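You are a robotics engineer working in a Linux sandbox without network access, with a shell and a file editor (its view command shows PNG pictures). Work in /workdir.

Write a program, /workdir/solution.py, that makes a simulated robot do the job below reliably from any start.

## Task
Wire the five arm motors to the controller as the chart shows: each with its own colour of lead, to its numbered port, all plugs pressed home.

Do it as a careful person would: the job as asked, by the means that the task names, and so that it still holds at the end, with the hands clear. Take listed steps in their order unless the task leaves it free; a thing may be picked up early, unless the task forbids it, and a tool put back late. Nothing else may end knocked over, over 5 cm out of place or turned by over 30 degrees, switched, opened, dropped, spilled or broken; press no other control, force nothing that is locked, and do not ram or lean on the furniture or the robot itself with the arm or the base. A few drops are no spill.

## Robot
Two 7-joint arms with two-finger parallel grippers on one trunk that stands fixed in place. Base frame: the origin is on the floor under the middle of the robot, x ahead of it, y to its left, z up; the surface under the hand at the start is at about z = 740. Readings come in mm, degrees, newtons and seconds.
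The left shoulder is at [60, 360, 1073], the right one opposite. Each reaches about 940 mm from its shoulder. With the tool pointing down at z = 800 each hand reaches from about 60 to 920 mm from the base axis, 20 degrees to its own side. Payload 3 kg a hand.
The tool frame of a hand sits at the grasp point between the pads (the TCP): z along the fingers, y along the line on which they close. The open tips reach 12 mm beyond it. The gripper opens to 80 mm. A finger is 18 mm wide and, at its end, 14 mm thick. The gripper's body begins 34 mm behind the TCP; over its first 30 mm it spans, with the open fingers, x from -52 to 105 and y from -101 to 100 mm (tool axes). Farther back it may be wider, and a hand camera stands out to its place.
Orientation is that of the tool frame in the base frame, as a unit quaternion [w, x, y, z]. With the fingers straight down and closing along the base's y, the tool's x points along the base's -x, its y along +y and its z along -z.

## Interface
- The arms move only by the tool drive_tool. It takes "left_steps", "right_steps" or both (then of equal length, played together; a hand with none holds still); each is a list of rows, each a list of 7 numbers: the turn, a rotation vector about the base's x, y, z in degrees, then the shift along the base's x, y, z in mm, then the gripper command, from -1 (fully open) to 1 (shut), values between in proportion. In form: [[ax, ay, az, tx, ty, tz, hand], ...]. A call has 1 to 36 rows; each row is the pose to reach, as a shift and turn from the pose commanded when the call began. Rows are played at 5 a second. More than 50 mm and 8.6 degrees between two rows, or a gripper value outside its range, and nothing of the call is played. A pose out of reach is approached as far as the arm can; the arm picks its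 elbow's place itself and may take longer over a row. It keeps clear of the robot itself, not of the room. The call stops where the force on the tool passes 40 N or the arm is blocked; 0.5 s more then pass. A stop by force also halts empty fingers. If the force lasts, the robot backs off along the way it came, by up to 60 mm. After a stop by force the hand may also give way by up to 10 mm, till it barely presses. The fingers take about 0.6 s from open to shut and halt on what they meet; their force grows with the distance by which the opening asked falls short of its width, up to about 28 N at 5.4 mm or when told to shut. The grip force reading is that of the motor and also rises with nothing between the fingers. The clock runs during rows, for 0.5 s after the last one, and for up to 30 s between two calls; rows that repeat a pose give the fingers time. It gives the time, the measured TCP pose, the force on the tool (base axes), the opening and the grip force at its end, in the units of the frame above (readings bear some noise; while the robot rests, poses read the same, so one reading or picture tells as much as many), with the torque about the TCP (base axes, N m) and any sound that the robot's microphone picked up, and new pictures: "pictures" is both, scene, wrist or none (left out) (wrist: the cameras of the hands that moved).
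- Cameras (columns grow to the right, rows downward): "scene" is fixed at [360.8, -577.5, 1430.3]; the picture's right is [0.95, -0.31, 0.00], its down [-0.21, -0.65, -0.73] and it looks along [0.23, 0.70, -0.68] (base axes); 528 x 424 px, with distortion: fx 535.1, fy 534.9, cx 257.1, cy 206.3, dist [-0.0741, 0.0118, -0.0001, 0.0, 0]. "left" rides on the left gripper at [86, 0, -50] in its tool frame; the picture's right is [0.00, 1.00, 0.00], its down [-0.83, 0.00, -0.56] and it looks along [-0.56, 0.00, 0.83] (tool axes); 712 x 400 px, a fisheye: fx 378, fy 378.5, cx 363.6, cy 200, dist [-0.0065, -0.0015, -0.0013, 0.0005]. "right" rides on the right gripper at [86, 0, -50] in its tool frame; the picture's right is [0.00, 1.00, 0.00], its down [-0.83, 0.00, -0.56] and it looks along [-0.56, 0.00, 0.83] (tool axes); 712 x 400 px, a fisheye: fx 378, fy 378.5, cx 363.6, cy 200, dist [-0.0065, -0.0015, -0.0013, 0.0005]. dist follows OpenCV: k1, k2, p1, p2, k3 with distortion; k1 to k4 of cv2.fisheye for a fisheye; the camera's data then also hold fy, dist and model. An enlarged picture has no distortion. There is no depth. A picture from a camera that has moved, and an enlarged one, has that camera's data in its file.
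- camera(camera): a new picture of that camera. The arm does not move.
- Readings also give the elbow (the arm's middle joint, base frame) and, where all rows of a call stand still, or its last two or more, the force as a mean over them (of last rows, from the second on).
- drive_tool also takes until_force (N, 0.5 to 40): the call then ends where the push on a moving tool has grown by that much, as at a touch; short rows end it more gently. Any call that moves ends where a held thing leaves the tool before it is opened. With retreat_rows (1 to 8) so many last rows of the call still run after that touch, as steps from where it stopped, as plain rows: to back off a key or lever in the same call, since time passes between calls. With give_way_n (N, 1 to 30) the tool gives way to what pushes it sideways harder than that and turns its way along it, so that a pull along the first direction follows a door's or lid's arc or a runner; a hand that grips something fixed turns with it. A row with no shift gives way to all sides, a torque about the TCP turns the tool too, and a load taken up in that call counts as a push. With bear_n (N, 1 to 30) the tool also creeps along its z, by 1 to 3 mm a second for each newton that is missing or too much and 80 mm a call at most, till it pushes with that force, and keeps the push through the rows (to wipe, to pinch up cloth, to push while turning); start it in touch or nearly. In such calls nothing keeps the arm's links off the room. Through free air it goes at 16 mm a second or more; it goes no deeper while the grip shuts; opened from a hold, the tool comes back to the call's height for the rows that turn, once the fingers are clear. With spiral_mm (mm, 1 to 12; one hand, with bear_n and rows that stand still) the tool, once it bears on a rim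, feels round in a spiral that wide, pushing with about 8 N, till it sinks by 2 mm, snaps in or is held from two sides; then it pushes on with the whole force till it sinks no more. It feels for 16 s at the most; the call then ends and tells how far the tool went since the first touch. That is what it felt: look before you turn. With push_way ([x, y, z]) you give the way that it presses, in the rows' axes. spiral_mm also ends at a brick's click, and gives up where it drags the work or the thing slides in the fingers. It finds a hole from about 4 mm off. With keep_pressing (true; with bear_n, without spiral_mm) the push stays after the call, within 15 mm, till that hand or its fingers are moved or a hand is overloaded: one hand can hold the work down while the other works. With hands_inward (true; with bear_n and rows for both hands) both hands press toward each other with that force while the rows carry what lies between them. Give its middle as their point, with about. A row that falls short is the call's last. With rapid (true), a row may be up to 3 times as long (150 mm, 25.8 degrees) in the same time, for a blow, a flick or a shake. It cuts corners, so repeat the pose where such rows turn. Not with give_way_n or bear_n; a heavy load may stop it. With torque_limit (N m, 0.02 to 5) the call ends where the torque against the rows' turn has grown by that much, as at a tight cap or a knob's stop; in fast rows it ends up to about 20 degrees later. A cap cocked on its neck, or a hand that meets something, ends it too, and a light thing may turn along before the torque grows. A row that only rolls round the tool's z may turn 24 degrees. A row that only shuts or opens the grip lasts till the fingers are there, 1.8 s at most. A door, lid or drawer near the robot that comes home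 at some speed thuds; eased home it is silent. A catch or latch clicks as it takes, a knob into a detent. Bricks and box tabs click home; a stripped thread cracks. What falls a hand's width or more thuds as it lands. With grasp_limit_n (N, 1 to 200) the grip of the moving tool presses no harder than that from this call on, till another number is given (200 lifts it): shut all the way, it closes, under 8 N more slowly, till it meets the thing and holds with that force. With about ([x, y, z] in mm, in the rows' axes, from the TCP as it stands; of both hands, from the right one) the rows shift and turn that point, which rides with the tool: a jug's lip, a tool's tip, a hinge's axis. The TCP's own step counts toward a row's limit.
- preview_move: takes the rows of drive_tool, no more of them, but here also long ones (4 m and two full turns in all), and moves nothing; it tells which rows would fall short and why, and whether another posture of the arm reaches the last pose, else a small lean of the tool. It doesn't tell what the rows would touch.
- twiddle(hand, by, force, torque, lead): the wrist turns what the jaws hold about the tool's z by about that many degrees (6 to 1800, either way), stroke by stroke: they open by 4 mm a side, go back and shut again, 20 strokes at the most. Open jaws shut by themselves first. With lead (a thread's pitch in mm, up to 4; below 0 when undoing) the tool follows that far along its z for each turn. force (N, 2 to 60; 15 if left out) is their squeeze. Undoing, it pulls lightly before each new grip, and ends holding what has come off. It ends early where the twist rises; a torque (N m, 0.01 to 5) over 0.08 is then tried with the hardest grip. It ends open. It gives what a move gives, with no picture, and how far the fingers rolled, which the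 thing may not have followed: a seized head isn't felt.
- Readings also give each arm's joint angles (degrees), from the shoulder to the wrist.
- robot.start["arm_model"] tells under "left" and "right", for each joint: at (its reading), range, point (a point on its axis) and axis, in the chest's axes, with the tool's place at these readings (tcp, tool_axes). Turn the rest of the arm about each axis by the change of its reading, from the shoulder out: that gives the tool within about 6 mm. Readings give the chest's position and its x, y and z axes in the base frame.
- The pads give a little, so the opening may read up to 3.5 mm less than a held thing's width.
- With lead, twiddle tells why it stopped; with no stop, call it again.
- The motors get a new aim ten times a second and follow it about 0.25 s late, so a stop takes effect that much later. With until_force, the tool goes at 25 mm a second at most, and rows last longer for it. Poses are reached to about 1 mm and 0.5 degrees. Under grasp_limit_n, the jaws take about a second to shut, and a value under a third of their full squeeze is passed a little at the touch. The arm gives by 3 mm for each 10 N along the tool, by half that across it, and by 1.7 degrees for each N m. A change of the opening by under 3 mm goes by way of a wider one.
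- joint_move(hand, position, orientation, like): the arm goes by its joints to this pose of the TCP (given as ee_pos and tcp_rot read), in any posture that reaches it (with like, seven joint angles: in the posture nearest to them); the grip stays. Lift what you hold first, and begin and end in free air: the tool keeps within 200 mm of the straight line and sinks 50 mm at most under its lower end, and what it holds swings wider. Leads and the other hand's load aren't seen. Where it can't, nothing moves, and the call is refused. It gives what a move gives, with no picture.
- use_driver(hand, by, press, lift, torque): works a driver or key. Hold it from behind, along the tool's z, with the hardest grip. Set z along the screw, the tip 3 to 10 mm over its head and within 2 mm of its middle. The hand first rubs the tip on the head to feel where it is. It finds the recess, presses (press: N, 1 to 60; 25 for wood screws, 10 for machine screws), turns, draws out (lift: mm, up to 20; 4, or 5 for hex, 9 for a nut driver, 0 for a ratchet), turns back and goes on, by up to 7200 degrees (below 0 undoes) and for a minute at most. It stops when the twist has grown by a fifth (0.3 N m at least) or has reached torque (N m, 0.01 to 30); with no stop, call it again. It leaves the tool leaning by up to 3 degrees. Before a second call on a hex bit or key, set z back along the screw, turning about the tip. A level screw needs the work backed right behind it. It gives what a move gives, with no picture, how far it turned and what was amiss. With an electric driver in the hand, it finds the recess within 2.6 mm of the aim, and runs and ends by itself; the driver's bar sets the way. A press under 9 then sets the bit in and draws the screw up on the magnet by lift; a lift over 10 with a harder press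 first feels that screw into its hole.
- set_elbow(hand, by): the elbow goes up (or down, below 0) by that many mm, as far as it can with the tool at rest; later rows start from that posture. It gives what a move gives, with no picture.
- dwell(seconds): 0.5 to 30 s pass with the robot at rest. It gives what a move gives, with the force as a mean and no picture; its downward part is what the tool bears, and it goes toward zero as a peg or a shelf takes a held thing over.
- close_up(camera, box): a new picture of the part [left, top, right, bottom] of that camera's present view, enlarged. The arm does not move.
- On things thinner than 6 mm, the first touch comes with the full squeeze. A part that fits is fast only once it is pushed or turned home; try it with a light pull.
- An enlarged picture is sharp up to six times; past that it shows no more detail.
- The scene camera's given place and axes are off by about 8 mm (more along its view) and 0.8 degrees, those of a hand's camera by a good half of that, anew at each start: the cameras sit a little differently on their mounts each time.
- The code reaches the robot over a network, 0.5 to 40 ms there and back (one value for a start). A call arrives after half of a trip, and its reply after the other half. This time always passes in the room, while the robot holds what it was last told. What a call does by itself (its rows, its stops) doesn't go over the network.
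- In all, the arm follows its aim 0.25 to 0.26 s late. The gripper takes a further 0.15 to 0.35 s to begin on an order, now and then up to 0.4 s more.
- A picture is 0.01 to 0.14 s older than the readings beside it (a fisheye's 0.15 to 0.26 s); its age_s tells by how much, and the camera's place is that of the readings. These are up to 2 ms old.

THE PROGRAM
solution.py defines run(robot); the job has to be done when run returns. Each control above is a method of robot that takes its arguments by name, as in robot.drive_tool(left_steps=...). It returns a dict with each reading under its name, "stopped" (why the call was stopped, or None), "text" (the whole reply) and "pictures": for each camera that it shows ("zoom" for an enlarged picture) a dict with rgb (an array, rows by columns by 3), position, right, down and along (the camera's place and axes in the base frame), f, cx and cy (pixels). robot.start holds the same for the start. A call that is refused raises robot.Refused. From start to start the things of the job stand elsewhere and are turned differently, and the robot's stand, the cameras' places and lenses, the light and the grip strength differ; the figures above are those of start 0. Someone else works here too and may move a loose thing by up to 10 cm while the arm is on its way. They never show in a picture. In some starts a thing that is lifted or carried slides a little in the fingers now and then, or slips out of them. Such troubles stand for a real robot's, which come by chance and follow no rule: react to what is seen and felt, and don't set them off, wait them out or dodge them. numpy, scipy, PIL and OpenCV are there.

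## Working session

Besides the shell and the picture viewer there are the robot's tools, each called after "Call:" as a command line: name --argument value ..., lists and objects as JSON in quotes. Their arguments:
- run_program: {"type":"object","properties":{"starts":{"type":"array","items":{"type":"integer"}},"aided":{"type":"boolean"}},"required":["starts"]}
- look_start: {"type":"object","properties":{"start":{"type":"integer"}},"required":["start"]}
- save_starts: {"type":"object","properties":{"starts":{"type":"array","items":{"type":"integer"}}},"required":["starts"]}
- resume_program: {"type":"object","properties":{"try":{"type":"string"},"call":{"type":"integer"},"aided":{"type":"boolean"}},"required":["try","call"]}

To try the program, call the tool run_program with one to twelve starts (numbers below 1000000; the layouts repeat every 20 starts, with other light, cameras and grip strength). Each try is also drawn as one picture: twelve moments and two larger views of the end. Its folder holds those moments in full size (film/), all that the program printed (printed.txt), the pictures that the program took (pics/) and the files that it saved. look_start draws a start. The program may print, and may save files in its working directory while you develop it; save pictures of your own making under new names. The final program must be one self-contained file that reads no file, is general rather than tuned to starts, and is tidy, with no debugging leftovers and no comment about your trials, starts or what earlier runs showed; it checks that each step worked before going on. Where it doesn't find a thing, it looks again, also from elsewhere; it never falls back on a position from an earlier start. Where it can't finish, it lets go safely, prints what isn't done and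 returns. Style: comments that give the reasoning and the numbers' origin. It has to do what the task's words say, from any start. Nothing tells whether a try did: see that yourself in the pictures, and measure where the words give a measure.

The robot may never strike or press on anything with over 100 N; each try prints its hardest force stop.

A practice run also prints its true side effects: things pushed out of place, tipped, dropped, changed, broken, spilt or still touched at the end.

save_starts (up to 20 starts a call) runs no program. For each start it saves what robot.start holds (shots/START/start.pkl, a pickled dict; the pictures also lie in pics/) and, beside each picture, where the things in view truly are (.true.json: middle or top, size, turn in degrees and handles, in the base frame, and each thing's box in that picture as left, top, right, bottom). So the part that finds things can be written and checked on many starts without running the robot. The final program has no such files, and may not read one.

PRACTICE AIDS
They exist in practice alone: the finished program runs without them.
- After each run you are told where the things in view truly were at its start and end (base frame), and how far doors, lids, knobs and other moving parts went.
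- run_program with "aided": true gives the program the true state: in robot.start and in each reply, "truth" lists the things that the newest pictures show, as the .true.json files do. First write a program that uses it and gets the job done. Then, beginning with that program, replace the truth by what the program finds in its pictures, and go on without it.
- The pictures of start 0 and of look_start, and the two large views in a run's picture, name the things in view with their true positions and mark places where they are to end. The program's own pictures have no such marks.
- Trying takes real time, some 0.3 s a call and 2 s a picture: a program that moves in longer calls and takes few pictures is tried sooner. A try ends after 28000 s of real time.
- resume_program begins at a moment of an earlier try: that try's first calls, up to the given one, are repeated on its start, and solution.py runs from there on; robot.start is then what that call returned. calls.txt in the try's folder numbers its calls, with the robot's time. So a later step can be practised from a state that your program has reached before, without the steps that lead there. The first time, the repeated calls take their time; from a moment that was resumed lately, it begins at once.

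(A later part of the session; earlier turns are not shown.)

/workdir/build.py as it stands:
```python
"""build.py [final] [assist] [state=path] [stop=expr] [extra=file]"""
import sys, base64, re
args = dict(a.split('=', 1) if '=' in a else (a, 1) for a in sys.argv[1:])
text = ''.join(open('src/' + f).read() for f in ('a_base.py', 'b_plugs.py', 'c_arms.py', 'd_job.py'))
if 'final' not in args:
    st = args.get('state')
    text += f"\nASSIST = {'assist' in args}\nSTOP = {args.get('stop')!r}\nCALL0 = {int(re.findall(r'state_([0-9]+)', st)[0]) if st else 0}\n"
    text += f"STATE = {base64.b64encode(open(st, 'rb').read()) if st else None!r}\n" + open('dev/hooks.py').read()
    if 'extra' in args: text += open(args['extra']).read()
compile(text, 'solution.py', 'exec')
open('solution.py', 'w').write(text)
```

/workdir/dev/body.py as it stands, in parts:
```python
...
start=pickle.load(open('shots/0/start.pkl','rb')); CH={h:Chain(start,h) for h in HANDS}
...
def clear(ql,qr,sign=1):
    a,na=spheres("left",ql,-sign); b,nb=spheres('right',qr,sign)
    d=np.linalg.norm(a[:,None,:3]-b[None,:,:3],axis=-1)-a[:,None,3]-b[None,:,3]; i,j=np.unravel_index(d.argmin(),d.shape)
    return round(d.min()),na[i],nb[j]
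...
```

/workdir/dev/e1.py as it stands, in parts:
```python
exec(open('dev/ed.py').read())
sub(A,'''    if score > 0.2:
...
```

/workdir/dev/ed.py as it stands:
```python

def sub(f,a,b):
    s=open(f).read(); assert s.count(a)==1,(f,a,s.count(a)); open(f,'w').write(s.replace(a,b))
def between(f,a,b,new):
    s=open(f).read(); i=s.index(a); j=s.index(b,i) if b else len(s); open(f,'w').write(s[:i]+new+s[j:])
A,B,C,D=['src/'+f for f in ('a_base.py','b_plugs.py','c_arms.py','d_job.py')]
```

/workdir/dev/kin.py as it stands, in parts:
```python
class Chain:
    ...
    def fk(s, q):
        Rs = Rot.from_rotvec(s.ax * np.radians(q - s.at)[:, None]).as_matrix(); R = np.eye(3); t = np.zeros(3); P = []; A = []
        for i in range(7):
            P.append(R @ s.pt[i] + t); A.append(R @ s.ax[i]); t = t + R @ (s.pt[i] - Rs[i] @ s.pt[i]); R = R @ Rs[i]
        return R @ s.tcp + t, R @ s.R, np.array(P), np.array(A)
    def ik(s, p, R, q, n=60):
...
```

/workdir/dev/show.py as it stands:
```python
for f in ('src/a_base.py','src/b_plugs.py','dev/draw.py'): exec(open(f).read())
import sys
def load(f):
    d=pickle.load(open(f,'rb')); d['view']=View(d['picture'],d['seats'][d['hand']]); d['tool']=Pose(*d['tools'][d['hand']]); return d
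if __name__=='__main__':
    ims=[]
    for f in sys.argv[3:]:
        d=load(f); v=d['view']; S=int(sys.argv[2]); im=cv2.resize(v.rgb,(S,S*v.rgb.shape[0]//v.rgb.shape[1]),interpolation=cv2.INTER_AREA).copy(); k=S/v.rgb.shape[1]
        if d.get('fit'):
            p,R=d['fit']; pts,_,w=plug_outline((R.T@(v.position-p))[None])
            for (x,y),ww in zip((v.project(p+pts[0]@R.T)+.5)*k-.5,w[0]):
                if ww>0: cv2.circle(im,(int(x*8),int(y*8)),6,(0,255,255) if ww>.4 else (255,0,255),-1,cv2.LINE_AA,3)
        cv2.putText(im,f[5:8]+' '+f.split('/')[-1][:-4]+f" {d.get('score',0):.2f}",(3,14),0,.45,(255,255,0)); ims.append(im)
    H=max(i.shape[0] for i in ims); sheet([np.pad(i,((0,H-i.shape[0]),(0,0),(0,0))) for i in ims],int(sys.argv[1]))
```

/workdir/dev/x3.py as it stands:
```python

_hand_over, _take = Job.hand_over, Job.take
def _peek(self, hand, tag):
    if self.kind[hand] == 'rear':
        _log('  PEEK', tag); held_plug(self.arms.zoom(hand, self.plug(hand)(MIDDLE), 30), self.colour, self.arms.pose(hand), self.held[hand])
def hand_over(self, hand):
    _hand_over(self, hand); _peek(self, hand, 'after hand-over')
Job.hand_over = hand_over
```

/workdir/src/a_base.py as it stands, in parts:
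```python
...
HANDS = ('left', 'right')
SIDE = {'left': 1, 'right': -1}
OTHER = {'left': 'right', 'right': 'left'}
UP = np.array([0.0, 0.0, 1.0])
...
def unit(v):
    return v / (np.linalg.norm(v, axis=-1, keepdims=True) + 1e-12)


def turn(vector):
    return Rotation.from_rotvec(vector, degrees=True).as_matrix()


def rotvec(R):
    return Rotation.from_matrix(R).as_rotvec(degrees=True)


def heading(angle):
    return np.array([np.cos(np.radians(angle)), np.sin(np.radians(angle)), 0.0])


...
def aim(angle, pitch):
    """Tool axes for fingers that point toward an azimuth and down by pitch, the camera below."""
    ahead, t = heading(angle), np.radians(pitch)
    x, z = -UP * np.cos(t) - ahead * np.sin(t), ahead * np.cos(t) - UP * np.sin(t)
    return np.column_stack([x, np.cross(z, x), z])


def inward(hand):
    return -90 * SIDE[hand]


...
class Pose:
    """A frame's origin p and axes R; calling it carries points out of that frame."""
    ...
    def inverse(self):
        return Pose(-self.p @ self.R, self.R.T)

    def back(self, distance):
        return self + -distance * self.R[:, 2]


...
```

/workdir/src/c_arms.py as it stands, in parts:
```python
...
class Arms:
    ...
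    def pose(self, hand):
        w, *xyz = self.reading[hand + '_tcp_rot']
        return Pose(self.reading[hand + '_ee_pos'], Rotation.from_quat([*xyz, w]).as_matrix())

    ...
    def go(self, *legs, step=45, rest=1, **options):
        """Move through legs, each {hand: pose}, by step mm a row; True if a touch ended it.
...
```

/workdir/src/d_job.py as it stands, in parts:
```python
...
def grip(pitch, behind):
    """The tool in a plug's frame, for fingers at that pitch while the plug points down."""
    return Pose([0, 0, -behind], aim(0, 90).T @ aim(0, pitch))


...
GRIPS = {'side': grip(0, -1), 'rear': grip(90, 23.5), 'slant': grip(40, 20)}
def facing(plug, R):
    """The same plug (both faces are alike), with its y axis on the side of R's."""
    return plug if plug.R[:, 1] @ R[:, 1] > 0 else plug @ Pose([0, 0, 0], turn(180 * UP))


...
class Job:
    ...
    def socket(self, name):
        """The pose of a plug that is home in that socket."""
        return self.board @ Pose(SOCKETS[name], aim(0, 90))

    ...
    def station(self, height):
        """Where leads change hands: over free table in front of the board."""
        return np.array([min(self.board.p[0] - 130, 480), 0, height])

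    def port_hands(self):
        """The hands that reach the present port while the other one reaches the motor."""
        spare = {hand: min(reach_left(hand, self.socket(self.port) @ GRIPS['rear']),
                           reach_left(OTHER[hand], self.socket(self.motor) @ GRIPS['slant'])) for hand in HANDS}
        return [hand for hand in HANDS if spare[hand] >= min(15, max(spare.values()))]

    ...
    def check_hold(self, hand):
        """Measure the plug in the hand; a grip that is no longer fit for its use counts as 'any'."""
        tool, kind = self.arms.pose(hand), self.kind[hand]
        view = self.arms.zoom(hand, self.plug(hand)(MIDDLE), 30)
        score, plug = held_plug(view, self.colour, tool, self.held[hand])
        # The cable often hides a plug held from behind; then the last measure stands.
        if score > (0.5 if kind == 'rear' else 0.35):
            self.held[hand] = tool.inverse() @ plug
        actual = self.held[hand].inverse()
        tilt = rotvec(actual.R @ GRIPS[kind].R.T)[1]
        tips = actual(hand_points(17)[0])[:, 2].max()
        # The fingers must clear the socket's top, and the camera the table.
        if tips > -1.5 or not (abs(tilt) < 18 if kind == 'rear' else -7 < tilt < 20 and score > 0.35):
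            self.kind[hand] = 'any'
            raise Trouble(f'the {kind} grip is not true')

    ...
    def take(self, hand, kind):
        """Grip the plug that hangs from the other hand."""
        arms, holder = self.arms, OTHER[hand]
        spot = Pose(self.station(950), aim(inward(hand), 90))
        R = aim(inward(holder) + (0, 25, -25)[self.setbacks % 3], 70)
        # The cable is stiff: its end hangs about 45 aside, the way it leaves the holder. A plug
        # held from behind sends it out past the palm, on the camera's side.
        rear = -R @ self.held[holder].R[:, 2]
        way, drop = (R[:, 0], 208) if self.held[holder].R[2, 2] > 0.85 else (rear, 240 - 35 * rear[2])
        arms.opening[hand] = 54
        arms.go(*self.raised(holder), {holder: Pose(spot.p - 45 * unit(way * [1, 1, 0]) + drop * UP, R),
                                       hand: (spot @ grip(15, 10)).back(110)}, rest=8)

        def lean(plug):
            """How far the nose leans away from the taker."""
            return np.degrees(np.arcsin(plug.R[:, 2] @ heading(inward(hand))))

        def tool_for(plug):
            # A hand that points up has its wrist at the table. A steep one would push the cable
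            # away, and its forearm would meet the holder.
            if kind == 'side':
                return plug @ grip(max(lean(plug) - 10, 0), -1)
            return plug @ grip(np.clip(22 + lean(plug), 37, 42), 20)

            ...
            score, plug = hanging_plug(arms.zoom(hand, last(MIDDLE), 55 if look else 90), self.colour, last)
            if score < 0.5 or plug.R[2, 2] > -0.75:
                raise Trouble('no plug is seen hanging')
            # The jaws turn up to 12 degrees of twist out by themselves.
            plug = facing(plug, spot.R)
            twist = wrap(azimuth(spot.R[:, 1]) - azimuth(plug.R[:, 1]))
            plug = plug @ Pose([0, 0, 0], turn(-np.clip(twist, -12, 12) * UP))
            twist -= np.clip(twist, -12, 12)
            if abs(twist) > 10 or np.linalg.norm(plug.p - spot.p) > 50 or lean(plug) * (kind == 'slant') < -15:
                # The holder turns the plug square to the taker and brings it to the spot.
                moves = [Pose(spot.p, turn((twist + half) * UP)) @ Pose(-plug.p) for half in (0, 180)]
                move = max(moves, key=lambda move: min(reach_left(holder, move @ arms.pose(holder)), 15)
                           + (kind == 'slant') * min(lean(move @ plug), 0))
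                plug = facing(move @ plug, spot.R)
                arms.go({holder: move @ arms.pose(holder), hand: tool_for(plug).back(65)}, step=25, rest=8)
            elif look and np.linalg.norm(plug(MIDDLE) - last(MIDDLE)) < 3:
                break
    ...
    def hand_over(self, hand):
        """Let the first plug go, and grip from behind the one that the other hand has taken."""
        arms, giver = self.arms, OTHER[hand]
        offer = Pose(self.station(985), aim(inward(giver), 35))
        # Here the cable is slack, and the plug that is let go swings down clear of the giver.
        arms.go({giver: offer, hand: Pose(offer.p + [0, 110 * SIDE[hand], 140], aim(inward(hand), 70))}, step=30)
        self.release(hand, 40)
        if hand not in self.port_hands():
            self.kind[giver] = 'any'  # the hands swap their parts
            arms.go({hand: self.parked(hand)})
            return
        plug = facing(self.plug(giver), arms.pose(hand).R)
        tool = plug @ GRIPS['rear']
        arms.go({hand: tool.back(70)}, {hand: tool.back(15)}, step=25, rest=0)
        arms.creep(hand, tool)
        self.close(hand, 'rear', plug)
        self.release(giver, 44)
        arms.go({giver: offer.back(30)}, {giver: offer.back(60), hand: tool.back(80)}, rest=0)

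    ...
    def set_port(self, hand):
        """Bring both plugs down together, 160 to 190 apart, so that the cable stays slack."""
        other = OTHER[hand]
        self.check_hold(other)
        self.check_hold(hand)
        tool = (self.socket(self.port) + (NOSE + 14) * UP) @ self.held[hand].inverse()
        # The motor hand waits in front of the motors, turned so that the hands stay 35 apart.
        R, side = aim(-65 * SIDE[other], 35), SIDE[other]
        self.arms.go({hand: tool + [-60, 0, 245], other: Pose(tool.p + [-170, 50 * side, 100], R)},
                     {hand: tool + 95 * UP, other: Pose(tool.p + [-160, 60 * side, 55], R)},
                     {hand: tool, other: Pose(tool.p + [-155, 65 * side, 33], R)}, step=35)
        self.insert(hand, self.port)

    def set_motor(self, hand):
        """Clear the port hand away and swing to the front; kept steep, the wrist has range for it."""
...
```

```bash
cd /workdir && cat > dev/fake.py <<'E'
exec(open('dev/body.py').read().split("if __name__")[0])
class Fake:
    class Refused(Exception): pass
    def __init__(s):
        s.q={'left':np.array([26,-2,-24,119,-1,62,-87.]),'right':np.array([21,0,-10,117,0,63,-80.])}; s.w={h:80 for h in HANDS}; s.log=[]; s.n=0
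        s.start=dict(s.read(),pictures=start['pictures'])
    def read(s):
        d=dict(text='',stopped=None)
        for h in HANDS:
            p,R,_,_=CH[h].fk(s.q[h]); x,y,z,w=Rotation.from_matrix(R).as_quat()
            d.update({h+'_ee_pos':p,h+'_tcp_rot':[w,x,y,z],h+'_gripper_width':16.2,h+'_joint angles':s.q[h],h+'_ft_force':[0,0,0]})
        return d
    def drive_tool(s,**kw):
        hs=[h for h in HANDS if h+'_steps' in kw]; P0={h:CH[h].fk(s.q[h])[:2] for h in hs}
        for k in range(len(kw[hs[0]+'_steps'])):
            s.n+=1
            for h in hs:
                r=np.array(kw[h+'_steps'][k]); q=CH[h].ik(P0[h][0]+r[3:6],turn(r[:3])@P0[h][1],s.q[h])
                if q is None: raise RuntimeError(f'IK {h} row {k} {P0[h][0]+r[3:6]} {s.q[h].round()}')
                s.q[h]=q
            s.log.append((*clear(s.q['left'],s.q['right']),k,round(np.linalg.norm(CH['left'].fk(s.q['left'])[0]-CH['right'].fk(s.q['right'])[0]))))
        return s.read()
    def worst(s):
        w=min(s.log); d=max(l[-1] for l in s.log); s.log=[]; return f'{w[0]}{w[1][0]}{w[2][0]}@{w[3]}/{d}'
def make(board,row):
    r=Fake(); j=Job(r); j.board=Pose([*board,790]); j.chart=Pose([board[0]+190,board[1]-60,740]); j.motor,j.colour,j.port=row
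    j.check_hold=lambda h:None; j.insert=lambda h,n: j.arms.go({h:j.socket(n)@j.held[h].inverse()})
    return r,j
ROWS5=[('WAIST','red','2'),('SHOULDER','yellow','4'),('ELBOW','green','1'),('WRIST','blue','5'),('GRIPPER','white','3')]
E
cat > dev/st4.py <<'E'
exec(open('dev/fake.py').read())
for board in ((580,40),(630,-60)):
  for row in ROWS5:
    r,j=make(board,row)
    for ph in j.port_hands():
      out=[]
      for tw in (-85,-45,0,45,75):
        r,j=make(board,row); mh=OTHER[ph]; a=-80*SIDE[mh]; spot=np.array([440,-90*SIDE[mh],1190.]); arms=j.arms
        try:
            R=aim(a+180+tw*SIDE[mh],70)
            arms.go({ph:Pose(spot-35*unit(R[:,0]*[1,1,0])+205*UP,R),mh:Pose(spot+20*UP,aim(a,33)).back(100)}); r.log=[]; arms.go({mh:Pose(spot+20*UP,aim(a,33))}); w0=r.worst()
            j.held={ph:GRIPS['rear'].inverse(),mh:GRIPS['slant'].inverse()}
            j.set_port(ph); w1=r.worst(); j.set_motor(mh); out.append(f'{w0[:4]} {w1} {r.worst()[:7]}')
        except (RuntimeError,Trouble) as e: out.append(str(e)[:70])
      print(board,row[1],ph,out)
E
time python3 dev/st4.py
```

```text
(580, 40) red left ['64hb 42bb@17/188 33bl@9/', '36hb 31hb@2/189 33bl@9/', '66hb 16hb@7/188 33bl@9/', '81bb 21hb@14/188 33bl@9/', '61hb 28hb@18/188 33bb@2/']
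(580, 40) red right ['IK left row 27 [578.  164.  841.4] [ 54.  32. -22. 143.  27. -33.  11.', 'IK left row 27 [578.  164.  841.4] [ 54.  32. -22. 143.  27. -33.  11.', 'IK left row 27 [578.  164.  841.4] [ 54.  32. -22. 143.  27. -33.  11.', 'IK left row 27 [578.  164.  841.4] [ 54.  32. -22. 143.  27. -33.  11.', 'IK left row 27 [578.  164.  841.4] [ 54.  32. -22. 143.  27. -33.  11.']
(580, 40) yellow left ['64hb 53bb@0/188 59bb@0/', '36hb 29hb@3/188 55bb@2/', '66hb 14hb@7/188 52bb@2/', '81bb 20hb@14/188 48bb@2/', '61hb 27hb@18/188 46bb@2/']
(580, 40) yellow right ['66bh 52bb@0/189 56bb@2/', '39bh 31bh@3/189 54bb@2/', '68bh 15bh@7/188 51bb@2/', '84bb 20bh@14/188 49bb@2/', '64bh 27bh@18/188 47bb@2/']
(580, 40) green left ['64hb 35bb@17/189 31bb@2/', '36hb 32hb@2/188 30bb@2/', '66hb 18hb@7/188 29bb@2/', '81bb 22hb@14/188 28bb@2/', '61hb 29hb@18/188 27bb@2/']
(580, 40) blue left ['64hb 58bb@0/189 65bb@0/', '36hb 28hb@3/189 62bb@0/', '66hb 14hb@7/188 60bb@0/', '81bb 19hb@14/188 56bb@2/', '61hb 27hb@18/188 53bb@2/']
(580, 40) blue right ['66bh 46bb@0/188 46bb@2/', '39bh 32bh@3/189 44bb@2/', '68bh 16bh@7/188 43bb@2/', '84bb 21bh@14/188 41bb@2/', '64bh 28bh@18/188 40bb@2/']
(580, 40) white left ['64hb 47bb@0/189 49bb@2/', '36hb 30hb@2/189 47bb@2/', '66hb 15hb@7/188 44bb@2/', '81bb 20hb@14/188 41bb@2/', '61hb 27hb@18/188 40bb@2/']
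(580, 40) white right ['66bh 58bb@0/188 41lb@9/', '39bh 30bh@3/188 42lb@9/', '68bh 14bh@7/188 42lb@9/', '84bb 19bh@14/188 42lb@9/', '64bh 27bh@18/188 42lb@9/']
(630, -60) red left ['64hb 48bb@0/188 45bl@9/', '36hb 29hb@3/189 44bl@9/', '66hb 15hb@7/188 43bb@2/', '81bb 22hb@13/188 40bb@2/', '61hb 29hb@18/188 38bb@2/']
(630, -60) red right ['66bh 51bb@0/188 54bb@2/', '39bh 30bh@3/189 51bb@2/', '68bh 15bh@7/188 48bb@2/', '84bb 22bh@13/188 45bb@2/', '64bh 29bh@18/188 43bb@2/']
(630, -60) yellow right ['66bh 42bb@0/188 39bb@2/', '39bh 32bh@3/189 37bb@2/', '68bh 19bh@7/188 36bb@2/', '84bb 25bh@13/188 34bb@2/', '64bh 32bh@18/188 33bb@2/']
(630, -60) green left ['64hb 44bb@0/188 42bb@2/', '36hb 30hb@3/188 39bb@2/', '66hb 17hb@7/188 36bb@2/', '81bb 23hb@14/188 34bb@2/', '61hb 30hb@18/188 32bb@2/']
(630, -60) blue right ['66bh 40bb@0/189 34bb@2/', '39bh 33bh@3/188 34bb@2/', '68bh 21bh@7/188 33bb@2/', '84bb 28bh@13/188 32bb@2/', '64bh 35bh@18/188 32bb@2/']
(630, -60) white right ['66bh 46bb@0/188 32lb@9/', '39bh 31bh@3/188 32lb@9/', '68bh 17bh@7/188 32lb@9/', '84bb 23bh@14/188 31lb@9/', '64bh 30bh@18/188 31lb@9/']
real	0m22.056s
user	0m22.164s
sys	0m0.088s
```

```bash
cd /workdir && python3 - <<'E'
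exec(open('dev/ed.py').read())
sub(D,"""        self.arms.go({hand: tool + [-60, 0, 245], other: Pose(tool.p + [-170, 50 * side, 100], R)},
""","""        self.arms.go({hand: tool + [-50, 0, 245], other: Pose(tool.p + [-190, 60 * side, 135], R)},
""")
E
cat > dev/st4.py <<'E'
exec(open('dev/fake.py').read())
for board in ((580,40),(580,-60),(630,40),(630,-60)):
  for row in ROWS5:
    r,j=make(board,row)
    for ph in j.port_hands():
      out=[]
      for tw,rel in ((-45,34),(0,40),(45,50)):
        r,j=make(board,row); mh=OTHER[ph]; a=-80*SIDE[mh]; spot=np.array([440,-90*SIDE[mh],1190.]); arms=j.arms
        try:
            R=aim(a+180+tw*SIDE[mh],70)
            arms.go({ph:Pose(spot-35*unit(R[:,0]*[1,1,0])+205*UP,R),mh:Pose(spot+20*UP,aim(a,33)).back(100)}); r.log=[]; arms.go({mh:Pose(spot+20*UP,aim(a,33))}); w0=r.worst()
            j.held={ph:GRIPS['rear'].inverse(),mh:grip(rel,20).inverse()}
            j.insert=lambda h,n: (j.arms.go({h:j.socket(n)@j.held[h].inverse()}), Q.append(r.q[h].round().astype(int))); Q=[]
            j.set_port(ph); w1=r.worst(); j.set_motor(mh); out.append(f'{w1} {r.worst()[:4]} q{Q[1][[0,2,4,5]]}')
        except (RuntimeError,Trouble) as e: out.append(str(e)[:12])
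      print(board,row[1],ph,out, round(np.hypot(*(j.socket(row[0]).p-[60,360*SIDE[mh],0])[:2])))
E
time python3 dev/st4.py | tr -s ' '
```

```text
(580, 40) red left ['35hb@0/187 37bl q[103 -61 36 8]', '31hb@6/187 33bl q[100 -58 36 10]', '37bb@28/187 27bl q[ 95 -52 36 16]'] 738
(580, 40) red right ['IK left row ', 'IK left row ', '42bh@12/187 62bb q[ 36 -4 36 -33]'] 556
(580, 40) yellow left ['34hb@1/187 55bb q[103 -56 39 -2]', '29hb@6/187 51bb q[ 99 -53 37 0]', '41hb@13/187 48bb q[ 93 -48 36 6]'] 696
(580, 40) yellow right ['IK left row ', '30bh@6/187 51bb q[ 73 -35 26 -33]', '41bh@13/187 48bb q[ 53 -13 46 -27]'] 580
(580, 40) green left ['34bb@17/187 30bb q[ 97 -48 52 -14]', '33bb@21/187 29bb q[ 94 -46 50 -10]', '32bb@28/187 28bb q[ 90 -44 48 -1]'] 656
(580, 40) blue left ['33hb@2/187 62bb q[ 85 -38 46 -28]', '28hb@6/187 59bb q[ 82 -36 44 -23]', '41hb@12/187 55bb q[ 79 -35 43 -12]'] 620
(580, 40) blue right ['37bh@1/187 44bb q[ 93 -44 53 -18]', '31bh@6/187 43bb q[ 91 -43 51 -14]', '42bh@13/187 41bb q[ 87 -42 49 -4]'] 645
(580, 40) white left ['34hb@1/187 46bb q[ 86 -46 21 -33]', '30hb@6/187 44bb q[ 69 -28 37 -33]', '42hb@12/187 41bb q[ 63 -22 43 -22]'] 589
(580, 40) white right ['36bh@1/187 45lb q[102 -55 48 -4]', '30bh@6/187 42lb q[ 99 -52 46 -2]', '41bh@13/187 36lb q[ 94 -48 45 5]'] 684
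(580, -60) red left ['34hb@1/187 48bl q[100 -53 43 -9]', '29hb@6/187 44bl q[ 96 -50 41 -6]', '41hb@13/187 39bl q[ 91 -46 39 1]'] 671
(580, -60) red right ['36bh@1/187 57bb q[ 81 -38 35 -33]', '30bh@6/187 54bb q[ 66 -22 46 -33]', '41bh@13/187 51bb q[ 66 -23 50 -20]'] 598
(580, -60) yellow right ['37bh@1/187 39bb q[ 86 -38 53 -25]', '32bh@6/187 38bb q[ 85 -37 52 -20]', '40bb@28/187 36bb q[ 83 -38 52 -8]'] 631
(580, -60) green left ['34hb@1/187 43bb q[ 81 -37 37 -33]', '30hb@6/187 41bb q[ 71 -27 43 -31]', '40bb@28/187 38bb q[ 70 -27 44 -19]'] 600
(580, -60) green right ['36bh@1/188 64bb q[100 -51 51 -9]', '30bh@6/187 61bb q[ 96 -49 49 -6]', '41bh@13/187 58bb q[ 92 -46 47 2]'] 668
(580, -60) blue right ['37bb@18/188 32bb q[104 -59 47 3]', '34bh@6/187 31bb q[101 -56 46 5]', '36bb@28/187 31bb q[ 96 -52 45 11]'] 709
(580, -60) white left ['IK right row', 'IK right row', '41hb@12/187 52bb q[ 38 -10 27 -33]'] 549
(580, -60) white right ['37bh@1/187 35lb q[103 -63 37 11]', '31bh@6/187 31lb q[100 -59 37 13]', '42bh@12/187 25lb q[ 95 -54 37 19]'] 753
(630, 40) red left ['35hb@0/187 35bb q[ 96 -62 38 9]', '31hb@6/187 32bb q[ 93 -58 38 12]', '36bb@28/187 25bl q[ 88 -52 38 19]'] 774
(630, 40) yellow left ['33hb@2/187 49bb q[ 95 -56 43 -1]', '29hb@6/187 45bb q[ 92 -53 41 2]', '42hb@12/187 42bb q[ 87 -48 40 10]'] 734
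(630, 40) yellow right ['36bh@1/187 48bb q[ 77 -46 15 -33]', '30bh@6/187 45bb q[ 56 -21 36 -33]', '43bh@12/187 42bb q[ 46 -8 56 -24]'] 626
(630, 40) green left ['35hb@1/187 30bb q[ 89 -48 53 -12]', '33hb@6/187 29bb q[ 87 -46 51 -8]', '32sb@0/187 28bb q[ 84 -44 50 2]'] 696
(630, 40) blue right ['37bh@1/187 41bb q[ 85 -43 57 -17]', '31bh@6/187 39bb q[ 84 -42 56 -11]', '41bb@0/187 37bb q[ 82 -42 54 0]'] 686
(630, 40) white left ['34hb@1/187 41bb q[ 72 -37 29 -33]', '30hb@6/187 38bb q[ 54 -17 44 -33]', '40bb@28/187 36bb q[ 56 -19 50 -19]'] 633
(630, 40) white right ['35bh@2/187 46lb q[ 95 -55 51 -3]', '29bh@6/187 41lb q[ 92 -52 50 1]', '42bh@12/187 35lb q[ 88 -49 49 9]'] 723
(630, -60) red left ['34hb@1/187 46bb q[ 93 -52 47 -7]', '29hb@6/187 42bl q[ 89 -49 45 -4]', '42hb@12/187 36bl q[ 85 -45 43 5]'] 710
(630, -60) red right ['36bh@1/187 51bb q[ 69 -30 40 -33]', '30bh@6/187 48bb q[ 55 -15 50 -32]', '42bh@12/187 45bb q[ 61 -22 59 -16]'] 642
(630, -60) yellow right ['37bh@1/187 37bb q[ 77 -34 57 -24]', '32bh@6/187 35bb q[ 77 -35 57 -17]', '40bb@0/187 34bb q[ 79 -39 57 -3]'] 673
(630, -60) green left ['34hb@1/187 39bb q[ 68 -29 42 -33]', '31hb@5/187 36bb q[ 61 -22 47 -29]', '38bb@28/187 33bb q[ 64 -26 52 -14]'] 644
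(630, -60) blue right ['37bh@1/187 34bb q[ 97 -60 49 4]', '34bh@6/187 33bb q[ 94 -56 48 7]', '36bs@0/187 32bb q[ 90 -53 48 15]'] 746
(630, -60) white right ['36bh@1/187 36lb q[ 96 -64 40 13]', '31bh@6/187 31lb q[ 93 -60 40 16]', '42bb@0/187 24lb q[ 88 -55 40 22]'] 788
real	0m25.560s
user	0m25.621s
sys	0m0.130s
```

```bash
cd /workdir && python3 - <<'E'
exec(open('dev/ed.py').read())
sub(D,"""        spot = Pose(self.station(950), aim(inward(hand), 90))
        R = aim(inward(holder) + (0, 25, -25)[self.setbacks % 3], 70)
""","""        # The forearm of a slanting hand rises toward the holder, unless the lead hangs high.
        place, angle = ((self.station(990), inward(hand)) if kind == 'side' else
                        ([440, 90 * SIDE[holder], 1190], -80 * SIDE[hand]))
        spot = Pose(place, aim(angle, 90))
        R = aim(inward(holder) + (0, 25, -25)[self.setbacks % 3], 70)
""")
sub(D,"""                                       hand: (spot @ grip(15, 10)).back(110)}, rest=8)""","""                                       hand: (spot @ grip(20, 10)).back(110)}, rest=8)""")
sub(D,"plug.R[:, 2] @ heading(inward(hand))","plug.R[:, 2] @ heading(angle)")
sub(D,"grip(np.clip(22 + lean(plug), 37, 42), 20)","grip(np.clip(38 + lean(plug), 38, 43), 20)")
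sub(D,"(kind == 'slant') < -15:","(kind == 'slant') < -10:")
sub(D,"offer = Pose(self.station(985)","offer = Pose(self.station(1040)")
sub(D,"""        plug = facing(self.plug(giver), arms.pose(hand).R)
""","""        self.check_hold(giver)
        plug = facing(self.plug(giver), arms.pose(hand).R)
""")
between(D,"        # The fingers must clear the socket's top, and","            self.kind[hand] = 'any'","""        # The fingers must leave room for the other hand's or clear the socket, the camera the table.
        if not {'side': score > 0.35 and abs(tilt) < 25 and -6 < actual.p[2] < 7,
                'rear': tips < -1.5 and abs(tilt) < 18,
                'slant': score > 0.35 and tips < -1.5 and -7 < tilt < 20}[kind]:
""")
E
grep -n "tilt = " -B3 -A10 src/d_job.py; python3 - <<'E'
exec(open('/workdir/dev/fake.py').read().replace("open('dev/","open('/workdir/dev/"))
for k in (34,46): print(k, rotvec(grip(k,20).R @ GRIPS['slant'].R.T))
E
python3 build.py extra=dev/x3.py "stop=job.setbacks>1"
```

```text
114-        if score > (0.5 if kind == 'rear' else 0.35):
115-            self.held[hand] = tool.inverse() @ plug
116-        actual = self.held[hand].inverse()
117:        tilt = rotvec(actual.R @ GRIPS[kind].R.T)[1]
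118-        tips = actual(hand_points(17)[0])[:, 2].max()
119-        # The fingers must leave room for the other hand's or clear the socket, the camera the table.
120-        if not {'side': score > 0.35 and abs(tilt) < 25 and -6 < actual.p[2] < 7,
121-                'rear': tips < -1.5 and abs(tilt) < 18,
122-                'slant': score > 0.35 and tips < -1.5 and -7 < tilt < 20}[kind]:
123-            self.kind[hand] = 'any'
124-            raise Trouble(f'the {kind} grip is not true')
125-
126-    # ---- from the table
127-
34 [ 0. -6.  0.]
46 [0. 6. 0.]
```

Call:
run_program --starts '[20]' --aided true

```text
start 20: the program ran to its end; ended at 216 s after 113 calls; force stops 0; side effects: green motor lead a is still touched; picture: runs/020_start20/film.png
truly, at the start (base frame, mm): red motor lead middle [683.0, 361.0, 743.0]; red plug middle [641.0, 288.0, 746.0], turned -14.0 degrees; red plug middle [684.0, 277.0, 746.0], turned -15.0 degrees; yellow motor lead middle [700.0, -257.0, 743.0]; yellow plug middle [644.0, -192.0, 746.0], turned 26.0 degrees; yellow plug middle [684.0, -173.0, 746.0], turned 26.0 degrees; green motor lead middle [502.0, 362.0, 743.0]; green plug middle [510.0, 278.0, 746.0], turned 21.0 degrees; green plug middle [551.0, 293.0, 746.0], turned 20.0 degrees; blue motor lead middle [529.0, -159.0, 743.0]; blue plug middle [465.0, -104.0, 746.0], turned 35.0 degrees; blue plug middle [501.0, -79.0, 746.0], turned 35.0 degrees; white motor lead middle [779.0, 315.0, 743.0]; white plug middle [777.0, 230.0, 746.0], turned 14.0 degrees; white plug middle [820.0, 241.0, 746.0], turned 14.0 degrees; wiring chart middle [859.0, -21.0, 873.0], turned -90.0 degrees
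truly, at the end (base frame, mm): red motor lead middle [683.0, 361.0, 743.0]; red plug middle [641.0, 288.0, 746.0], turned -14.0 degrees; red plug middle [684.0, 277.0, 746.0], turned -15.0 degrees; yellow motor lead middle [640.0, 46.0, 862.0]; yellow plug middle [581.0, 102.0, 798.0], turned 91.0 degrees; yellow plug middle [690.0, -22.0, 798.0], turned 89.0 degrees; green motor lead middle [438.0, 84.0, 1332.0]; green plug middle [391.0, 74.0, 1386.0], turned 103.0 degrees; green plug middle [431.0, 100.0, 1197.0], turned -24.0 degrees; blue motor lead middle [529.0, -159.0, 743.0]; blue plug middle [465.0, -104.0, 746.0], turned 35.0 degrees; blue plug middle [501.0, -79.0, 746.0], turned 35.0 degrees; white motor lead middle [779.0, 315.0, 743.0]; white plug middle [777.0, 230.0, 746.0], turned 14.0 degrees; white plug middle [820.0, 241.0, 746.0], turned 14.0 degrees; rumpled club t-shirt middle [610.0, -471.0, 777.0]
  calibrated (array([580.8,  39.7, 789.7]), np.float64(0.01), {'left': array([ 7.4,  1.9, -0.4,  0.1,  0.4, -0.1]), 'right': array([ 3.8,  3.1, 14.1, -0.2,  0. ,  0.4])}) from [573.3  36.  790. ] in 3.1s
  chart [766.3 -23.  739.7] WAr2 SHy4 ELg1 WRb5 GRw3
green lead: no plug is seen hanging
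REGROUP #82 t151.5 green setbacks 1 afresh False {'left': 'any', 'right': None} ['4', 'SHOULDER']
green lead: the jaws came to 18.1 mm
REGROUP #111 t210.4 green setbacks 2 afresh False {'left': 'rear', 'right': None} ['4', 'SHOULDER']
Traceback (most recent call last):
  File "solution.py", line 1260, in run
    try: _run(_Robot(robot))
         ~~~~^^^^^^^^^^^^^^^
  File "solution.py", line 1142, in run
    job.wire(row)
    ~~~~~~~~^^^^^
  File "solution.py", line 1107, in wire
    self.step()
    ~~~~~~~~~^^
  File "solution.py", line 1242, in step
    if STOP and eval(STOP, dict(job=self, n=_D.n, t=_D.t)): raise KeyboardInterrupt
                                                            ^^^^^^^^^^^^^^^^^^^^^^^
KeyboardInterrupt

END #113 t215.8 real 507s cpu 41s ['4', 'SHOULDER']
```

```bash
cd /workdir && cut -c1-230 runs/020_start20/log.txt | sed -n '14,125p' | tr -s ' '
```

```text
 #21 t28.1 n1 r [646.2, -196.6, 754.6] F[0.1, 0.2, -0.4] w16.0 q[ 22 40 -6 112 8 29 -106]
STEP #21 t28.1 yellow {'left': None, 'right': 'any'} [] 21:23:04
 #22 t35.2 n33 l [452.0, 103.3, 1038.8] F[0.1, -0.2, -0.4] w53.9 q[ 46 -13 -31 149 84 60 -134] r [450.9, 45.7, 1241.8] F[0.2, 0.3, 0.3] w16.0 q[ 30 -8 11 107 18 68 -54]
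 hang #23 0.77 guess [450.8 0. 998. ] c [448.3 -23.8 981.2] yaw 13 tilt 3 | true [450.0, -17.0, 982.0] yaw 18 tilt 2
 #24 t39.6 n9 l [447.7, 25.8, 974.4] F[-0.6, 0.4, 0.5] w53.9 q[ 49 10 -28 146 111 82 -156]
 hang #25 0.50 guess [448.3 -23.8 981.2] c [460.8 -9.4 984.4] yaw 12 tilt 15 | true [462.0, -9.0, 982.0] yaw 21 tilt 6
 #26 t42.7 n6 l [459.6, 41.5, 987.9] F[0.1, 0.1, -0.4] w53.9 q[ 50 2 -29 145 102 66 -150]
 hang #27 0.63 guess [460.8 -9.4 984.4] c [461.5 -12. 982.4] yaw 17 tilt 5 | true [462.0, -9.0, 982.0] yaw 21 tilt 6
 #28 t46.2 n8 l [462.2, -11.8, 972.9] F[0.1, 0.1, 0.9] w53.9 q[ 54 14 -28 142 121 83 -160]
 #29 t47.6 n1 l [462.0, -11.8, 973.9] F[-0.8, 0.3, -0.5] w16.2 q[ 54 14 -28 142 121 83 -160]
STEP #29 t47.6 yellow {'left': 'side', 'right': 'any'} [] 21:23:54
 #30 t50.1 n10 l [451.1, 0.4, 1040.2] F[-1.1, 0.3, -0.7] w16.2 q[ 58 -8 -23 140 79 40 -118] r [450.6, -110.8, 1180.5] F[1.2, 0.5, -0.7] w16.0 q[ 25 -23 1 130 20 66 -71]
 #31 t51.2 n1 r [451.0, -110.2, 1180.6] F[0.8, -0.6, 0.2] w40.2 q[ 25 -23 1 130 20 66 -71]
 held #32 0.57 moved [ 1. -0.4 -7.1] [ 0.1 3.9 -0.5] c [ 450.8 1.4 1049.8] yaw -0 tilt 39 | true [451.0, 0.0, 1051.0] yaw -1 tilt 39
 #33 t53.9 n9 r [450.3, -17.7, 1073.0] F[-0.5, 0.3, 1.0] w40.2 q[ 36 -12 -1 139 51 41 -91]
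 #34 t55.6 n6 {'until_force': 7} r [450.1, -8.0, 1061.7] F[-0.3, -0.4, -0.2] w40.2 q[ 37 -10 0 139 54 39 -92]
 #35 t56.8 n1 r [450.5, -7.9, 1061.7] F[2.6, 0.5, 0.7] w16.2 q[ 37 -10 0 139 54 39 -92]
 #36 t58.1 n1 l [451.1, 0.6, 1040.2] F[-0.6, -0.5, 1.0] w44.3 q[ 58 -8 -23 140 79 41 -118]
 #37 t59.9 n6 l [450.5, 49.4, 1073.4] F[0.0, 0.4, 0.4] w44.3 q[ 54 -16 -24 144 69 43 -112] r [450.5, -59.2, 1124.1] F[-0.6, -0.3, 0.5] w16.2 q[ 32 -20 -3 139 45 49 -87]
 PEEK after hand-over
 held #38 0.64 moved [ 0.3 0.7 -1.1] [-0.7 2.1 0.4] c [ 449.9 -50.7 1113. ] yaw 0 tilt 36 | true [450.0, -51.0, 1113.0] yaw 0 tilt 39
STEP #38 t59.9 yellow {'left': None, 'right': 'rear'} [] 21:24:29
 #39 t64.2 n18 l [421.8, 11.5, 1237.4] F[-0.3, 0.0, 0.5] w54.2 q[ 57 -32 -16 142 78 32 -99] r [440.0, -44.9, 1397.4] F[0.3, -0.7, 0.4] w16.2 q[ 28 -12 3 88 18 93 -56]
 hang #40 0.69 guess [ 440. -90. 1198.] c [ 454.6 -99.4 1194.2] yaw 50 tilt 14 | true [453.0, -93.0, 1194.0] yaw 51 tilt 12
 #41 t69.6 n15 l [423.5, -32.4, 1242.5] F[-0.1, -0.4, 0.2] w54.2 q[ 53 -25 -7 136 62 27 -84] r [451.3, -33.7, 1401.1] F[0.6, 0.0, -0.3] w16.2 q[ 26 -14 8 90 11 86 -27]
 hang #42 0.67 guess [ 438.8 -88.5 1197.8] c [ 450.4 -87.9 1197.1] yaw 24 tilt 12 | true [450.0, -84.0, 1198.0] yaw 25 tilt 14
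 #43 t71.9 n2 l [434.3, -48.2, 1236.9] F[-0.4, 0.3, -0.1] w54.2 q[ 49 -22 -2 134 52 24 -76]
 hang #44 0.68 guess [ 450.4 -87.9 1197.1] c [ 449.8 -88. 1196.6] yaw 23 tilt 14 | true [450.0, -84.0, 1198.0] yaw 25 tilt 14
 #45 t75.2 n8 l [448.0, -86.1, 1209.4] F[0.6, 0.5, -0.4] w54.2 q[ 54 -14 -4 130 64 20 -86]
 #46 t76.5 n1 l [448.1, -86.0, 1209.4] F[0.2, -0.1, 0.2] w16.4 q[ 54 -14 -4 130 64 20 -86]
STEP #46 t76.5 yellow {'left': 'slant', 'right': 'rear'} [] 21:25:13
 held #47 0.66 moved [ 1.2 -0.4 -2.1] [ 0.4 -7.6 -0.4] c [ 449.5 -84.5 1196.6] yaw 12 tilt 19 | true [449.0, -84.0, 1197.0] yaw 13 tilt 14
 held #48 0.53 moved [-0.4 0.1 -0.2] [-0.5 2.4 0.2] c [ 453.8 -28.8 1387.3] yaw -27 tilt 17 | true [453.0, -30.0, 1388.0] yaw -28 tilt 20
 #49 t82.0 n22 l [534.0, 42.4, 867.2] F[0.6, -0.9, -0.4] w16.4 q[ 49 20 -19 132 124 39 -147] r [688.9, -21.8, 834.5] F[0.2, -0.4, -0.1] w16.3 q[23 45 6 88 -9 45 34]
 held #50 0.72 moved [-0.4 -0.2 -0. ] [-0.2 -1. -0. ] c [690.2 -22.1 819.7] yaw 90 tilt 1 | true [689.0, -22.0, 821.0] yaw 89 tilt 3
 #51 t83.8 n5 r [688.9, -22.6, 822.0] F[-0.1, 0.4, 0.3] w16.3 q[23 47 7 87 -9 46 33]
 #52 t87.0 n13 {'until_force': 17} r [689.6, -21.7, 811.7] F[-0.7, -1.3, 9.4] w16.3 q[23 48 6 86 -9 45 34]
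 NOTE #52 ['heard: snap']
 #53 t87.7 n1 r [689.7, -21.7, 811.7] F[-0.8, -0.3, 3.0] w16.3 q[23 48 6 86 -9 45 34]
 #54 t89.1 n1 r [689.7, -21.7, 810.7] F[0.1, 0.7, 0.0] w30.4 q[23 48 6 86 -9 45 34]
STEP #54 t89.1 yellow {'left': 'slant', 'right': None} ['4'] 21:26:00
 #55 t95.3 n28 l [585.4, 101.4, 839.4] F[-0.5, -0.3, 0.4] w16.4 q[ 60 35 -20 131 51 -20 -7] r [600.4, -260.5, 1078.8] F[0.2, 0.0, 0.8] w30.4 q[ -1 0 12 117 0 63 -80]
 held #56 0.69 moved [ 2.1 -0.2 -1.3] [-0.3 5.5 0.4] c [578.7 100.8 827.1] yaw -90 tilt 6 | true [580.0, 101.0, 828.0] yaw -89 tilt 6
 #57 t97.1 n5 l [586.5, 102.2, 820.1] F[0.2, -0.6, 1.0] w16.4 q[ 54 40 -14 131 45 -31 -2]
 #58 t100.2 n13 {'until_force': 17} l [585.7, 102.2, 809.7] F[-2.1, 1.1, 11.9] w16.4 q[ 53 41 -13 131 43 -32 0]
 NOTE #58 ['heard: snap']
 #59 t100.9 n1 l [585.8, 102.2, 809.7] F[0.4, 0.3, 2.5] w16.4 q[ 53 41 -13 131 44 -32 0]
 #60 t102.1 n1 l [585.8, 102.5, 809.5] F[0.1, 0.4, -0.7] w30.4 q[ 52 41 -13 131 43 -32 0]
 #61 t105.0 n10 l [544.2, 103.0, 981.7] F[1.0, -0.2, -0.4] w30.4 q[115 36 -87 132 45 40 -1]
STEP #61 t105.0 green {'left': None, 'right': None} ['4', 'SHOULDER'] 21:26:36
 #62 t109.2 n18 l [601.1, 340.0, 1078.6] F[0.7, 0.4, 0.1] w50.6 q[ 107 4 -106 119 5 63 -91] r [600.7, -260.4, 1078.8] F[0.2, -0.5, -0.1] w50.1 q[ -1 0 12 117 0 63 -80]
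 #63 t113.0 n0 {'hand': 'left', 'position': [601.1, 340.0, 1078.6], 'orientation': [-0.002, 0.707, 0.708, -0.001], 'like': [0.8999999999999915, 0, 0, 118.8, 4.6, 62.7, -91.2]}
 lying #64 0.6s [(1.18, 510, 278, -68), (0.97, 551, 293, -69)] | true [(510.0, 278.0, 746.0, 21.0), (551.0, 293.0, 746.0, 20.0)]
 lying #65 0.3s [] | true [(510.0, 278.0, 746.0, 21.0), (551.0, 293.0, 746.0, 20.0)]
 #66 t118.8 n11 l [509.5, 282.1, 844.5] F[0.3, 0.8, 0.2] w32.4 q[ 14 10 -4 146 1 24 -59] r [600.7, -260.8, 1079.6] F[0.0, -0.3, 0.5] w50.1 q[ -1 0 12 117 0 63 -80]
 lying #67 0.4s [(1.28, 510, 278, -69), (1.32, 550, 293, -69)] | true [(510.0, 278.0, 746.0, 21.0), (551.0, 293.0, 746.0, 20.0)]
 #68 t121.9 n10 l [548.8, 296.9, 843.9] F[-0.4, 0.0, -0.5] w32.4 q[ 11 15 -4 139 3 26 -64] r [600.7, -260.7, 1079.7] F[0.2, -0.3, -0.4] w50.1 q[ -1 0 12 117 0 63 -80]
 lying #69 0.4s [(1.24, 551, 293, -69), (1.33, 510, 278, -70)] | true [(510.0, 278.0, 746.0, 21.0), (551.0, 293.0, 746.0, 20.0)]
 #70 t125.0 n10 l [508.5, 281.7, 844.4] F[0.2, -1.4, -0.7] w32.4 q[ 12 10 -2 146 1 24 -61] r [601.3, -259.6, 1079.6] F[-0.8, -0.1, 0.2] w50.1 q[ -1 0 12 117 0 63 -80]
 lying #71 0.4s [(1.26, 510, 278, -69), (1.33, 551, 293, -69)] | true [(510.0, 278.0, 746.0, 21.0), (551.0, 293.0, 746.0, 20.0)]
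 #72 t128.0 n10 l [546.8, 303.4, 845.6] F[0.2, 0.8, -0.4] w32.4 q[ 9 14 -2 141 25 22 -86] r [600.9, -260.7, 1079.4] F[-0.1, -0.4, -0.3] w50.1 q[ -1 0 11 117 0 63 -80]
 lying #73 0.4s [(1.26, 551, 293, -70), (1.3, 510, 278, -69)] | true [(510.0, 278.0, 746.0, 21.0), (551.0, 293.0, 746.0, 20.0)]
 #74 t130.5 n7 l [549.9, 296.6, 771.1] F[0.9, -0.1, -0.3] w32.4 q[ 19 27 -10 136 14 18 -73]
 #75 t132.5 n7 {'until_force': 7} l [549.6, 296.5, 755.5] F[-0.2, -0.4, -0.5] w32.4 q[ 18 29 -8 136 15 16 -73]
 #76 t133.6 n1 l [549.6, 296.5, 754.4] F[-0.6, 0.1, -0.5] w16.1 q[ 18 29 -8 136 15 16 -73]
STEP #76 t133.6 green {'left': 'any', 'right': None} ['4', 'SHOULDER'] 21:27:18
 #77 t140.6 n32 l [450.5, -44.1, 1242.1] F[0.2, 0.2, 0.1] w16.1 q[ 38 -9 4 108 16 68 -53] r [450.6, -103.3, 1037.6] F[-0.8, 0.5, -0.5] w54.1 q[ 9 -11 5 149 87 66 -135]
 hang #78 0.75 guess [450.8 -0. 998. ] c [427.6 15.6 987.9] yaw 60 tilt 9 | true [429.0, 15.0, 988.0] yaw 24 tilt 9
 #79 t146.7 n18 l [422.6, -57.6, 1252.3] F[-0.9, 0.4, -0.5] w16.1 q[ 39 -1 3 94 20 89 -97] r [449.8, -64.6, 982.2] F[0.5, -0.8, -0.3] w54.1 q[ 9 11 4 147 105 90 -153]
 hang #80 0.76 guess [451.6 -0.9 997.9] c [452. -6.5 998.5] yaw -28 tilt 9 | true [452.0, -8.0, 997.0] yaw -25 tilt 8
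 #81 t151.5 n14 l [437.6, -57.7, 1251.9] F[1.7, -0.5, 0.5] w16.1 q[ 38 -2 3 97 20 82 -83] r [450.3, -65.1, 985.7] F[0.5, -0.2, 0.1] w54.1 q[ 9 9 4 147 103 86 -148]
 hang #82 0.45 guess [452. -0.3 997.9] c [451.6 -9.6 996.9] yaw 11 tilt 11 | true [452.0, -8.0, 997.0] yaw -25 tilt 8
REGROUP #82 t151.5 green setbacks 1 afresh False {'left': 'any', 'right': None} ['4', 'SHOULDER']
 #83 t154.0 n1 r [450.3, -65.1, 985.8] F[0.0, 0.1, 0.3] w34.3 q[ 9 9 4 147 103 86 -148]
 #84 t158.6 n20 r [600.9, -260.4, 1079.6] F[0.8, 0.7, 0.1] w34.3 q[ 5 0 5 117 0 63 -80]
STEP #84 t158.6 green {'left': 'any', 'right': None} ['4', 'SHOULDER'] 21:28:14
 #85 t163.3 n21 l [470.1, -40.7, 1241.6] F[-0.1, -0.3, 0.1] w16.1 q[ 35 -9 7 110 10 62 -27] r [451.3, -103.6, 1038.2] F[-0.8, 0.2, 0.0] w54.3 q[ 15 -11 -1 149 86 66 -135]
 hang #86 0.75 guess [450.8 -0. 998. ] c [441. 6.7 985.4] yaw 46 tilt 8 | true [441.0, 2.0, 985.0] yaw 47 tilt 7
 #87 t169.1 n16 l [449.3, -54.7, 1254.2] F[-0.2, 0.4, -0.4] w16.1 q[ 37 -6 4 102 18 73 -61] r [450.9, -64.4, 994.8] F[0.1, 0.1, 0.7] w54.3 q[ 16 3 -1 147 100 78 -144]
 hang #88 0.75 guess [451.7 0.7 997.9] c [443.8 1.7 997.8] yaw 12 tilt 8 | true [444.0, 2.0, 998.0] yaw 14 tilt 7
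 #89 t171.3 n2 r [442.9, -48.6, 991.8] F[-0.2, 0.0, -0.5] w54.3 q[ 17 5 0 147 104 79 -146]
 hang #90 0.80 guess [443.8 1.7 997.8] c [443.7 2.1 998.3] yaw 12 tilt 7 | true [444.0, 2.0, 998.0] yaw 14 tilt 7
 #91 t174.9 n8 r [442.2, 2.2, 988.9] F[-0.9, 0.4, 0.0] w54.3 q[ 20 8 4 144 110 76 -147]
 #92 t176.4 n1 r [442.2, 2.2, 988.8] F[0.6, 0.1, 0.3] w16.4 q[ 20 8 4 144 110 76 -147]
STEP #92 t176.4 green {'left': 'any', 'right': 'side'} ['4', 'SHOULDER'] 21:28:51
 #93 t179.2 n11 l [450.3, 109.8, 1180.2] F[-0.2, 0.8, -0.5] w16.1 q[ 33 -23 -6 130 17 65 -69] r [451.0, 0.5, 1039.4] F[-0.2, 0.2, -0.5] w16.3 q[ 25 -7 9 140 82 44 -119]
 #94 t180.3 n1 l [450.4, 109.7, 1180.2] F[-0.6, 0.1, -0.4] w39.8 q[ 33 -23 -6 130 17 65 -69]
 held #95 0.88 moved [-0.2 0.4 -0.6] [-0.2 -1.4 0.3] c [ 450.8 4.9 1048.1] yaw -0 tilt 34 | true [451.0, 5.0, 1048.0] yaw 1 tilt 35
 #96 t182.9 n9 l [450.3, 21.5, 1073.7] F[0.4, 0.6, -0.4] w39.8 q[ 42 -12 -6 138 41 41 -83]
 #97 t184.9 n7 {'until_force': 7} l [451.6, 13.9, 1061.1] F[0.8, 0.6, -0.4] w39.8 q[ 42 -10 -6 138 43 40 -84]
 #98 t186.0 n1 l [451.5, 13.9, 1061.2] F[-0.4, -0.5, 0.0] w16.0 q[ 42 -10 -6 138 43 40 -84]
 #99 t187.2 n1 r [451.2, 0.5, 1039.3] F[0.3, 0.3, 0.0] w44.3 q[ 25 -7 9 140 82 44 -119]
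 #100 t188.9 n6 l [452.1, 57.6, 1127.8] F[0.6, 0.3, -0.8] w16.0 q[ 38 -19 -7 137 35 50 -79] r [450.6, -49.3, 1074.4] F[-0.7, 0.2, 0.1] w44.3 q[ 21 -15 6 144 75 50 -114]
 PEEK after hand-over
 held #101 0.46 moved [-1.2 -0.3 1.5] [-0.1 1.9 -0. ] c [ 451.6 46.6 1114.1] yaw -0 tilt 31 | true [452.0, 49.0, 1115.0] yaw 0 tilt 34
STEP #101 t188.9 green {'left': 'rear', 'right': None} ['4', 'SHOULDER'] 21:29:26
 #102 t193.3 n18 l [459.6, 49.2, 1398.5] F[-0.5, -1.5, -0.6] w16.0 q[ 30 -14 3 90 11 86 -31] r [422.5, -12.4, 1237.8] F[-0.1, 0.2, -0.3] w54.2 q[ 25 -30 9 141 86 46 -100]
 hang #103 0.79 guess [ 440. 90. 1198.] c [ 436.9 88. 1196.2] yaw 81 tilt 10 | true [435.0, 83.0, 1196.0] yaw 78 tilt 10
 #104 t200.9 n26 l [396.4, 75.2, 1400.3] F[-0.2, 0.0, 0.2] w16.0 q[ 36 0 -4 68 17 126 -128] r [431.9, 32.5, 1245.0] F[0.0, -0.2, 0.2] w54.2 q[ 22 -24 16 132 68 44 -81]
 hang #105 0.55 guess [ 440. 88.6 1197.9] c [ 430.3 92.9 1197.8] yaw -11 tilt 13 | true [432.0, 102.0, 1197.0] yaw -24 tilt 13
 #106 t203.2 n2 r [424.4, 46.2, 1234.3] F[-0.1, -0.9, -0.5] w54.2 q[ 24 -23 16 133 74 42 -84]
 hang #107 0.72 guess [ 430.3 92.9 1197.8] c [ 431.2 101.2 1196.9] yaw -20 tilt 12 | true [432.0, 102.0, 1197.0] yaw -24 tilt 13
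 #108 t205.5 n2 r [425.4, 56.4, 1235.0] F[-0.2, -0.6, -0.2] w54.2 q[ 24 -21 17 131 73 41 -82]
 hang #109 0.74 guess [ 431.2 101.2 1196.9] c [ 431.1 100.5 1196.7] yaw -20 tilt 10 | true [432.0, 102.0, 1197.0] yaw -24 tilt 13
 #110 t209.0 n8 r [431.9, 99.4, 1208.6] F[0.8, 0.4, -0.2] w54.2 q[ 25 -14 22 127 70 35 -80]
 #111 t210.4 n1 r [431.8, 99.4, 1208.6] F[1.2, 0.3, 0.5] w18.1 q[ 25 -14 22 127 70 35 -80]
REGROUP #111 t210.4 green setbacks 2 afresh False {'left': 'rear', 'right': None} ['4', 'SHOULDER']
 #112 t211.3 n1 r [431.8, 99.4, 1208.6] F[0.3, -0.3, -0.7] w34.2 q[ 25 -14 22 127 70 35 -80]
 #113 t215.8 n20 r [600.2, -260.9, 1079.9] F[-0.1, 0.1, -0.2] w34.2 q[ 4 0 6 117 0 63 -80]
STEP #113 t215.8 green {'left': 'rear', 'right': None} ['4', 'SHOULDER'] 21:30:32
Traceback (most recent call last):
 File "solution.py", line 1260, in run
```

```bash
cd /workdir && python3 dev/show.py 5 280 $(ls runs/020_start20/*hang*green.pkl runs/020_start20/*held*.pkl | sort)
```

```text
(no output)
```

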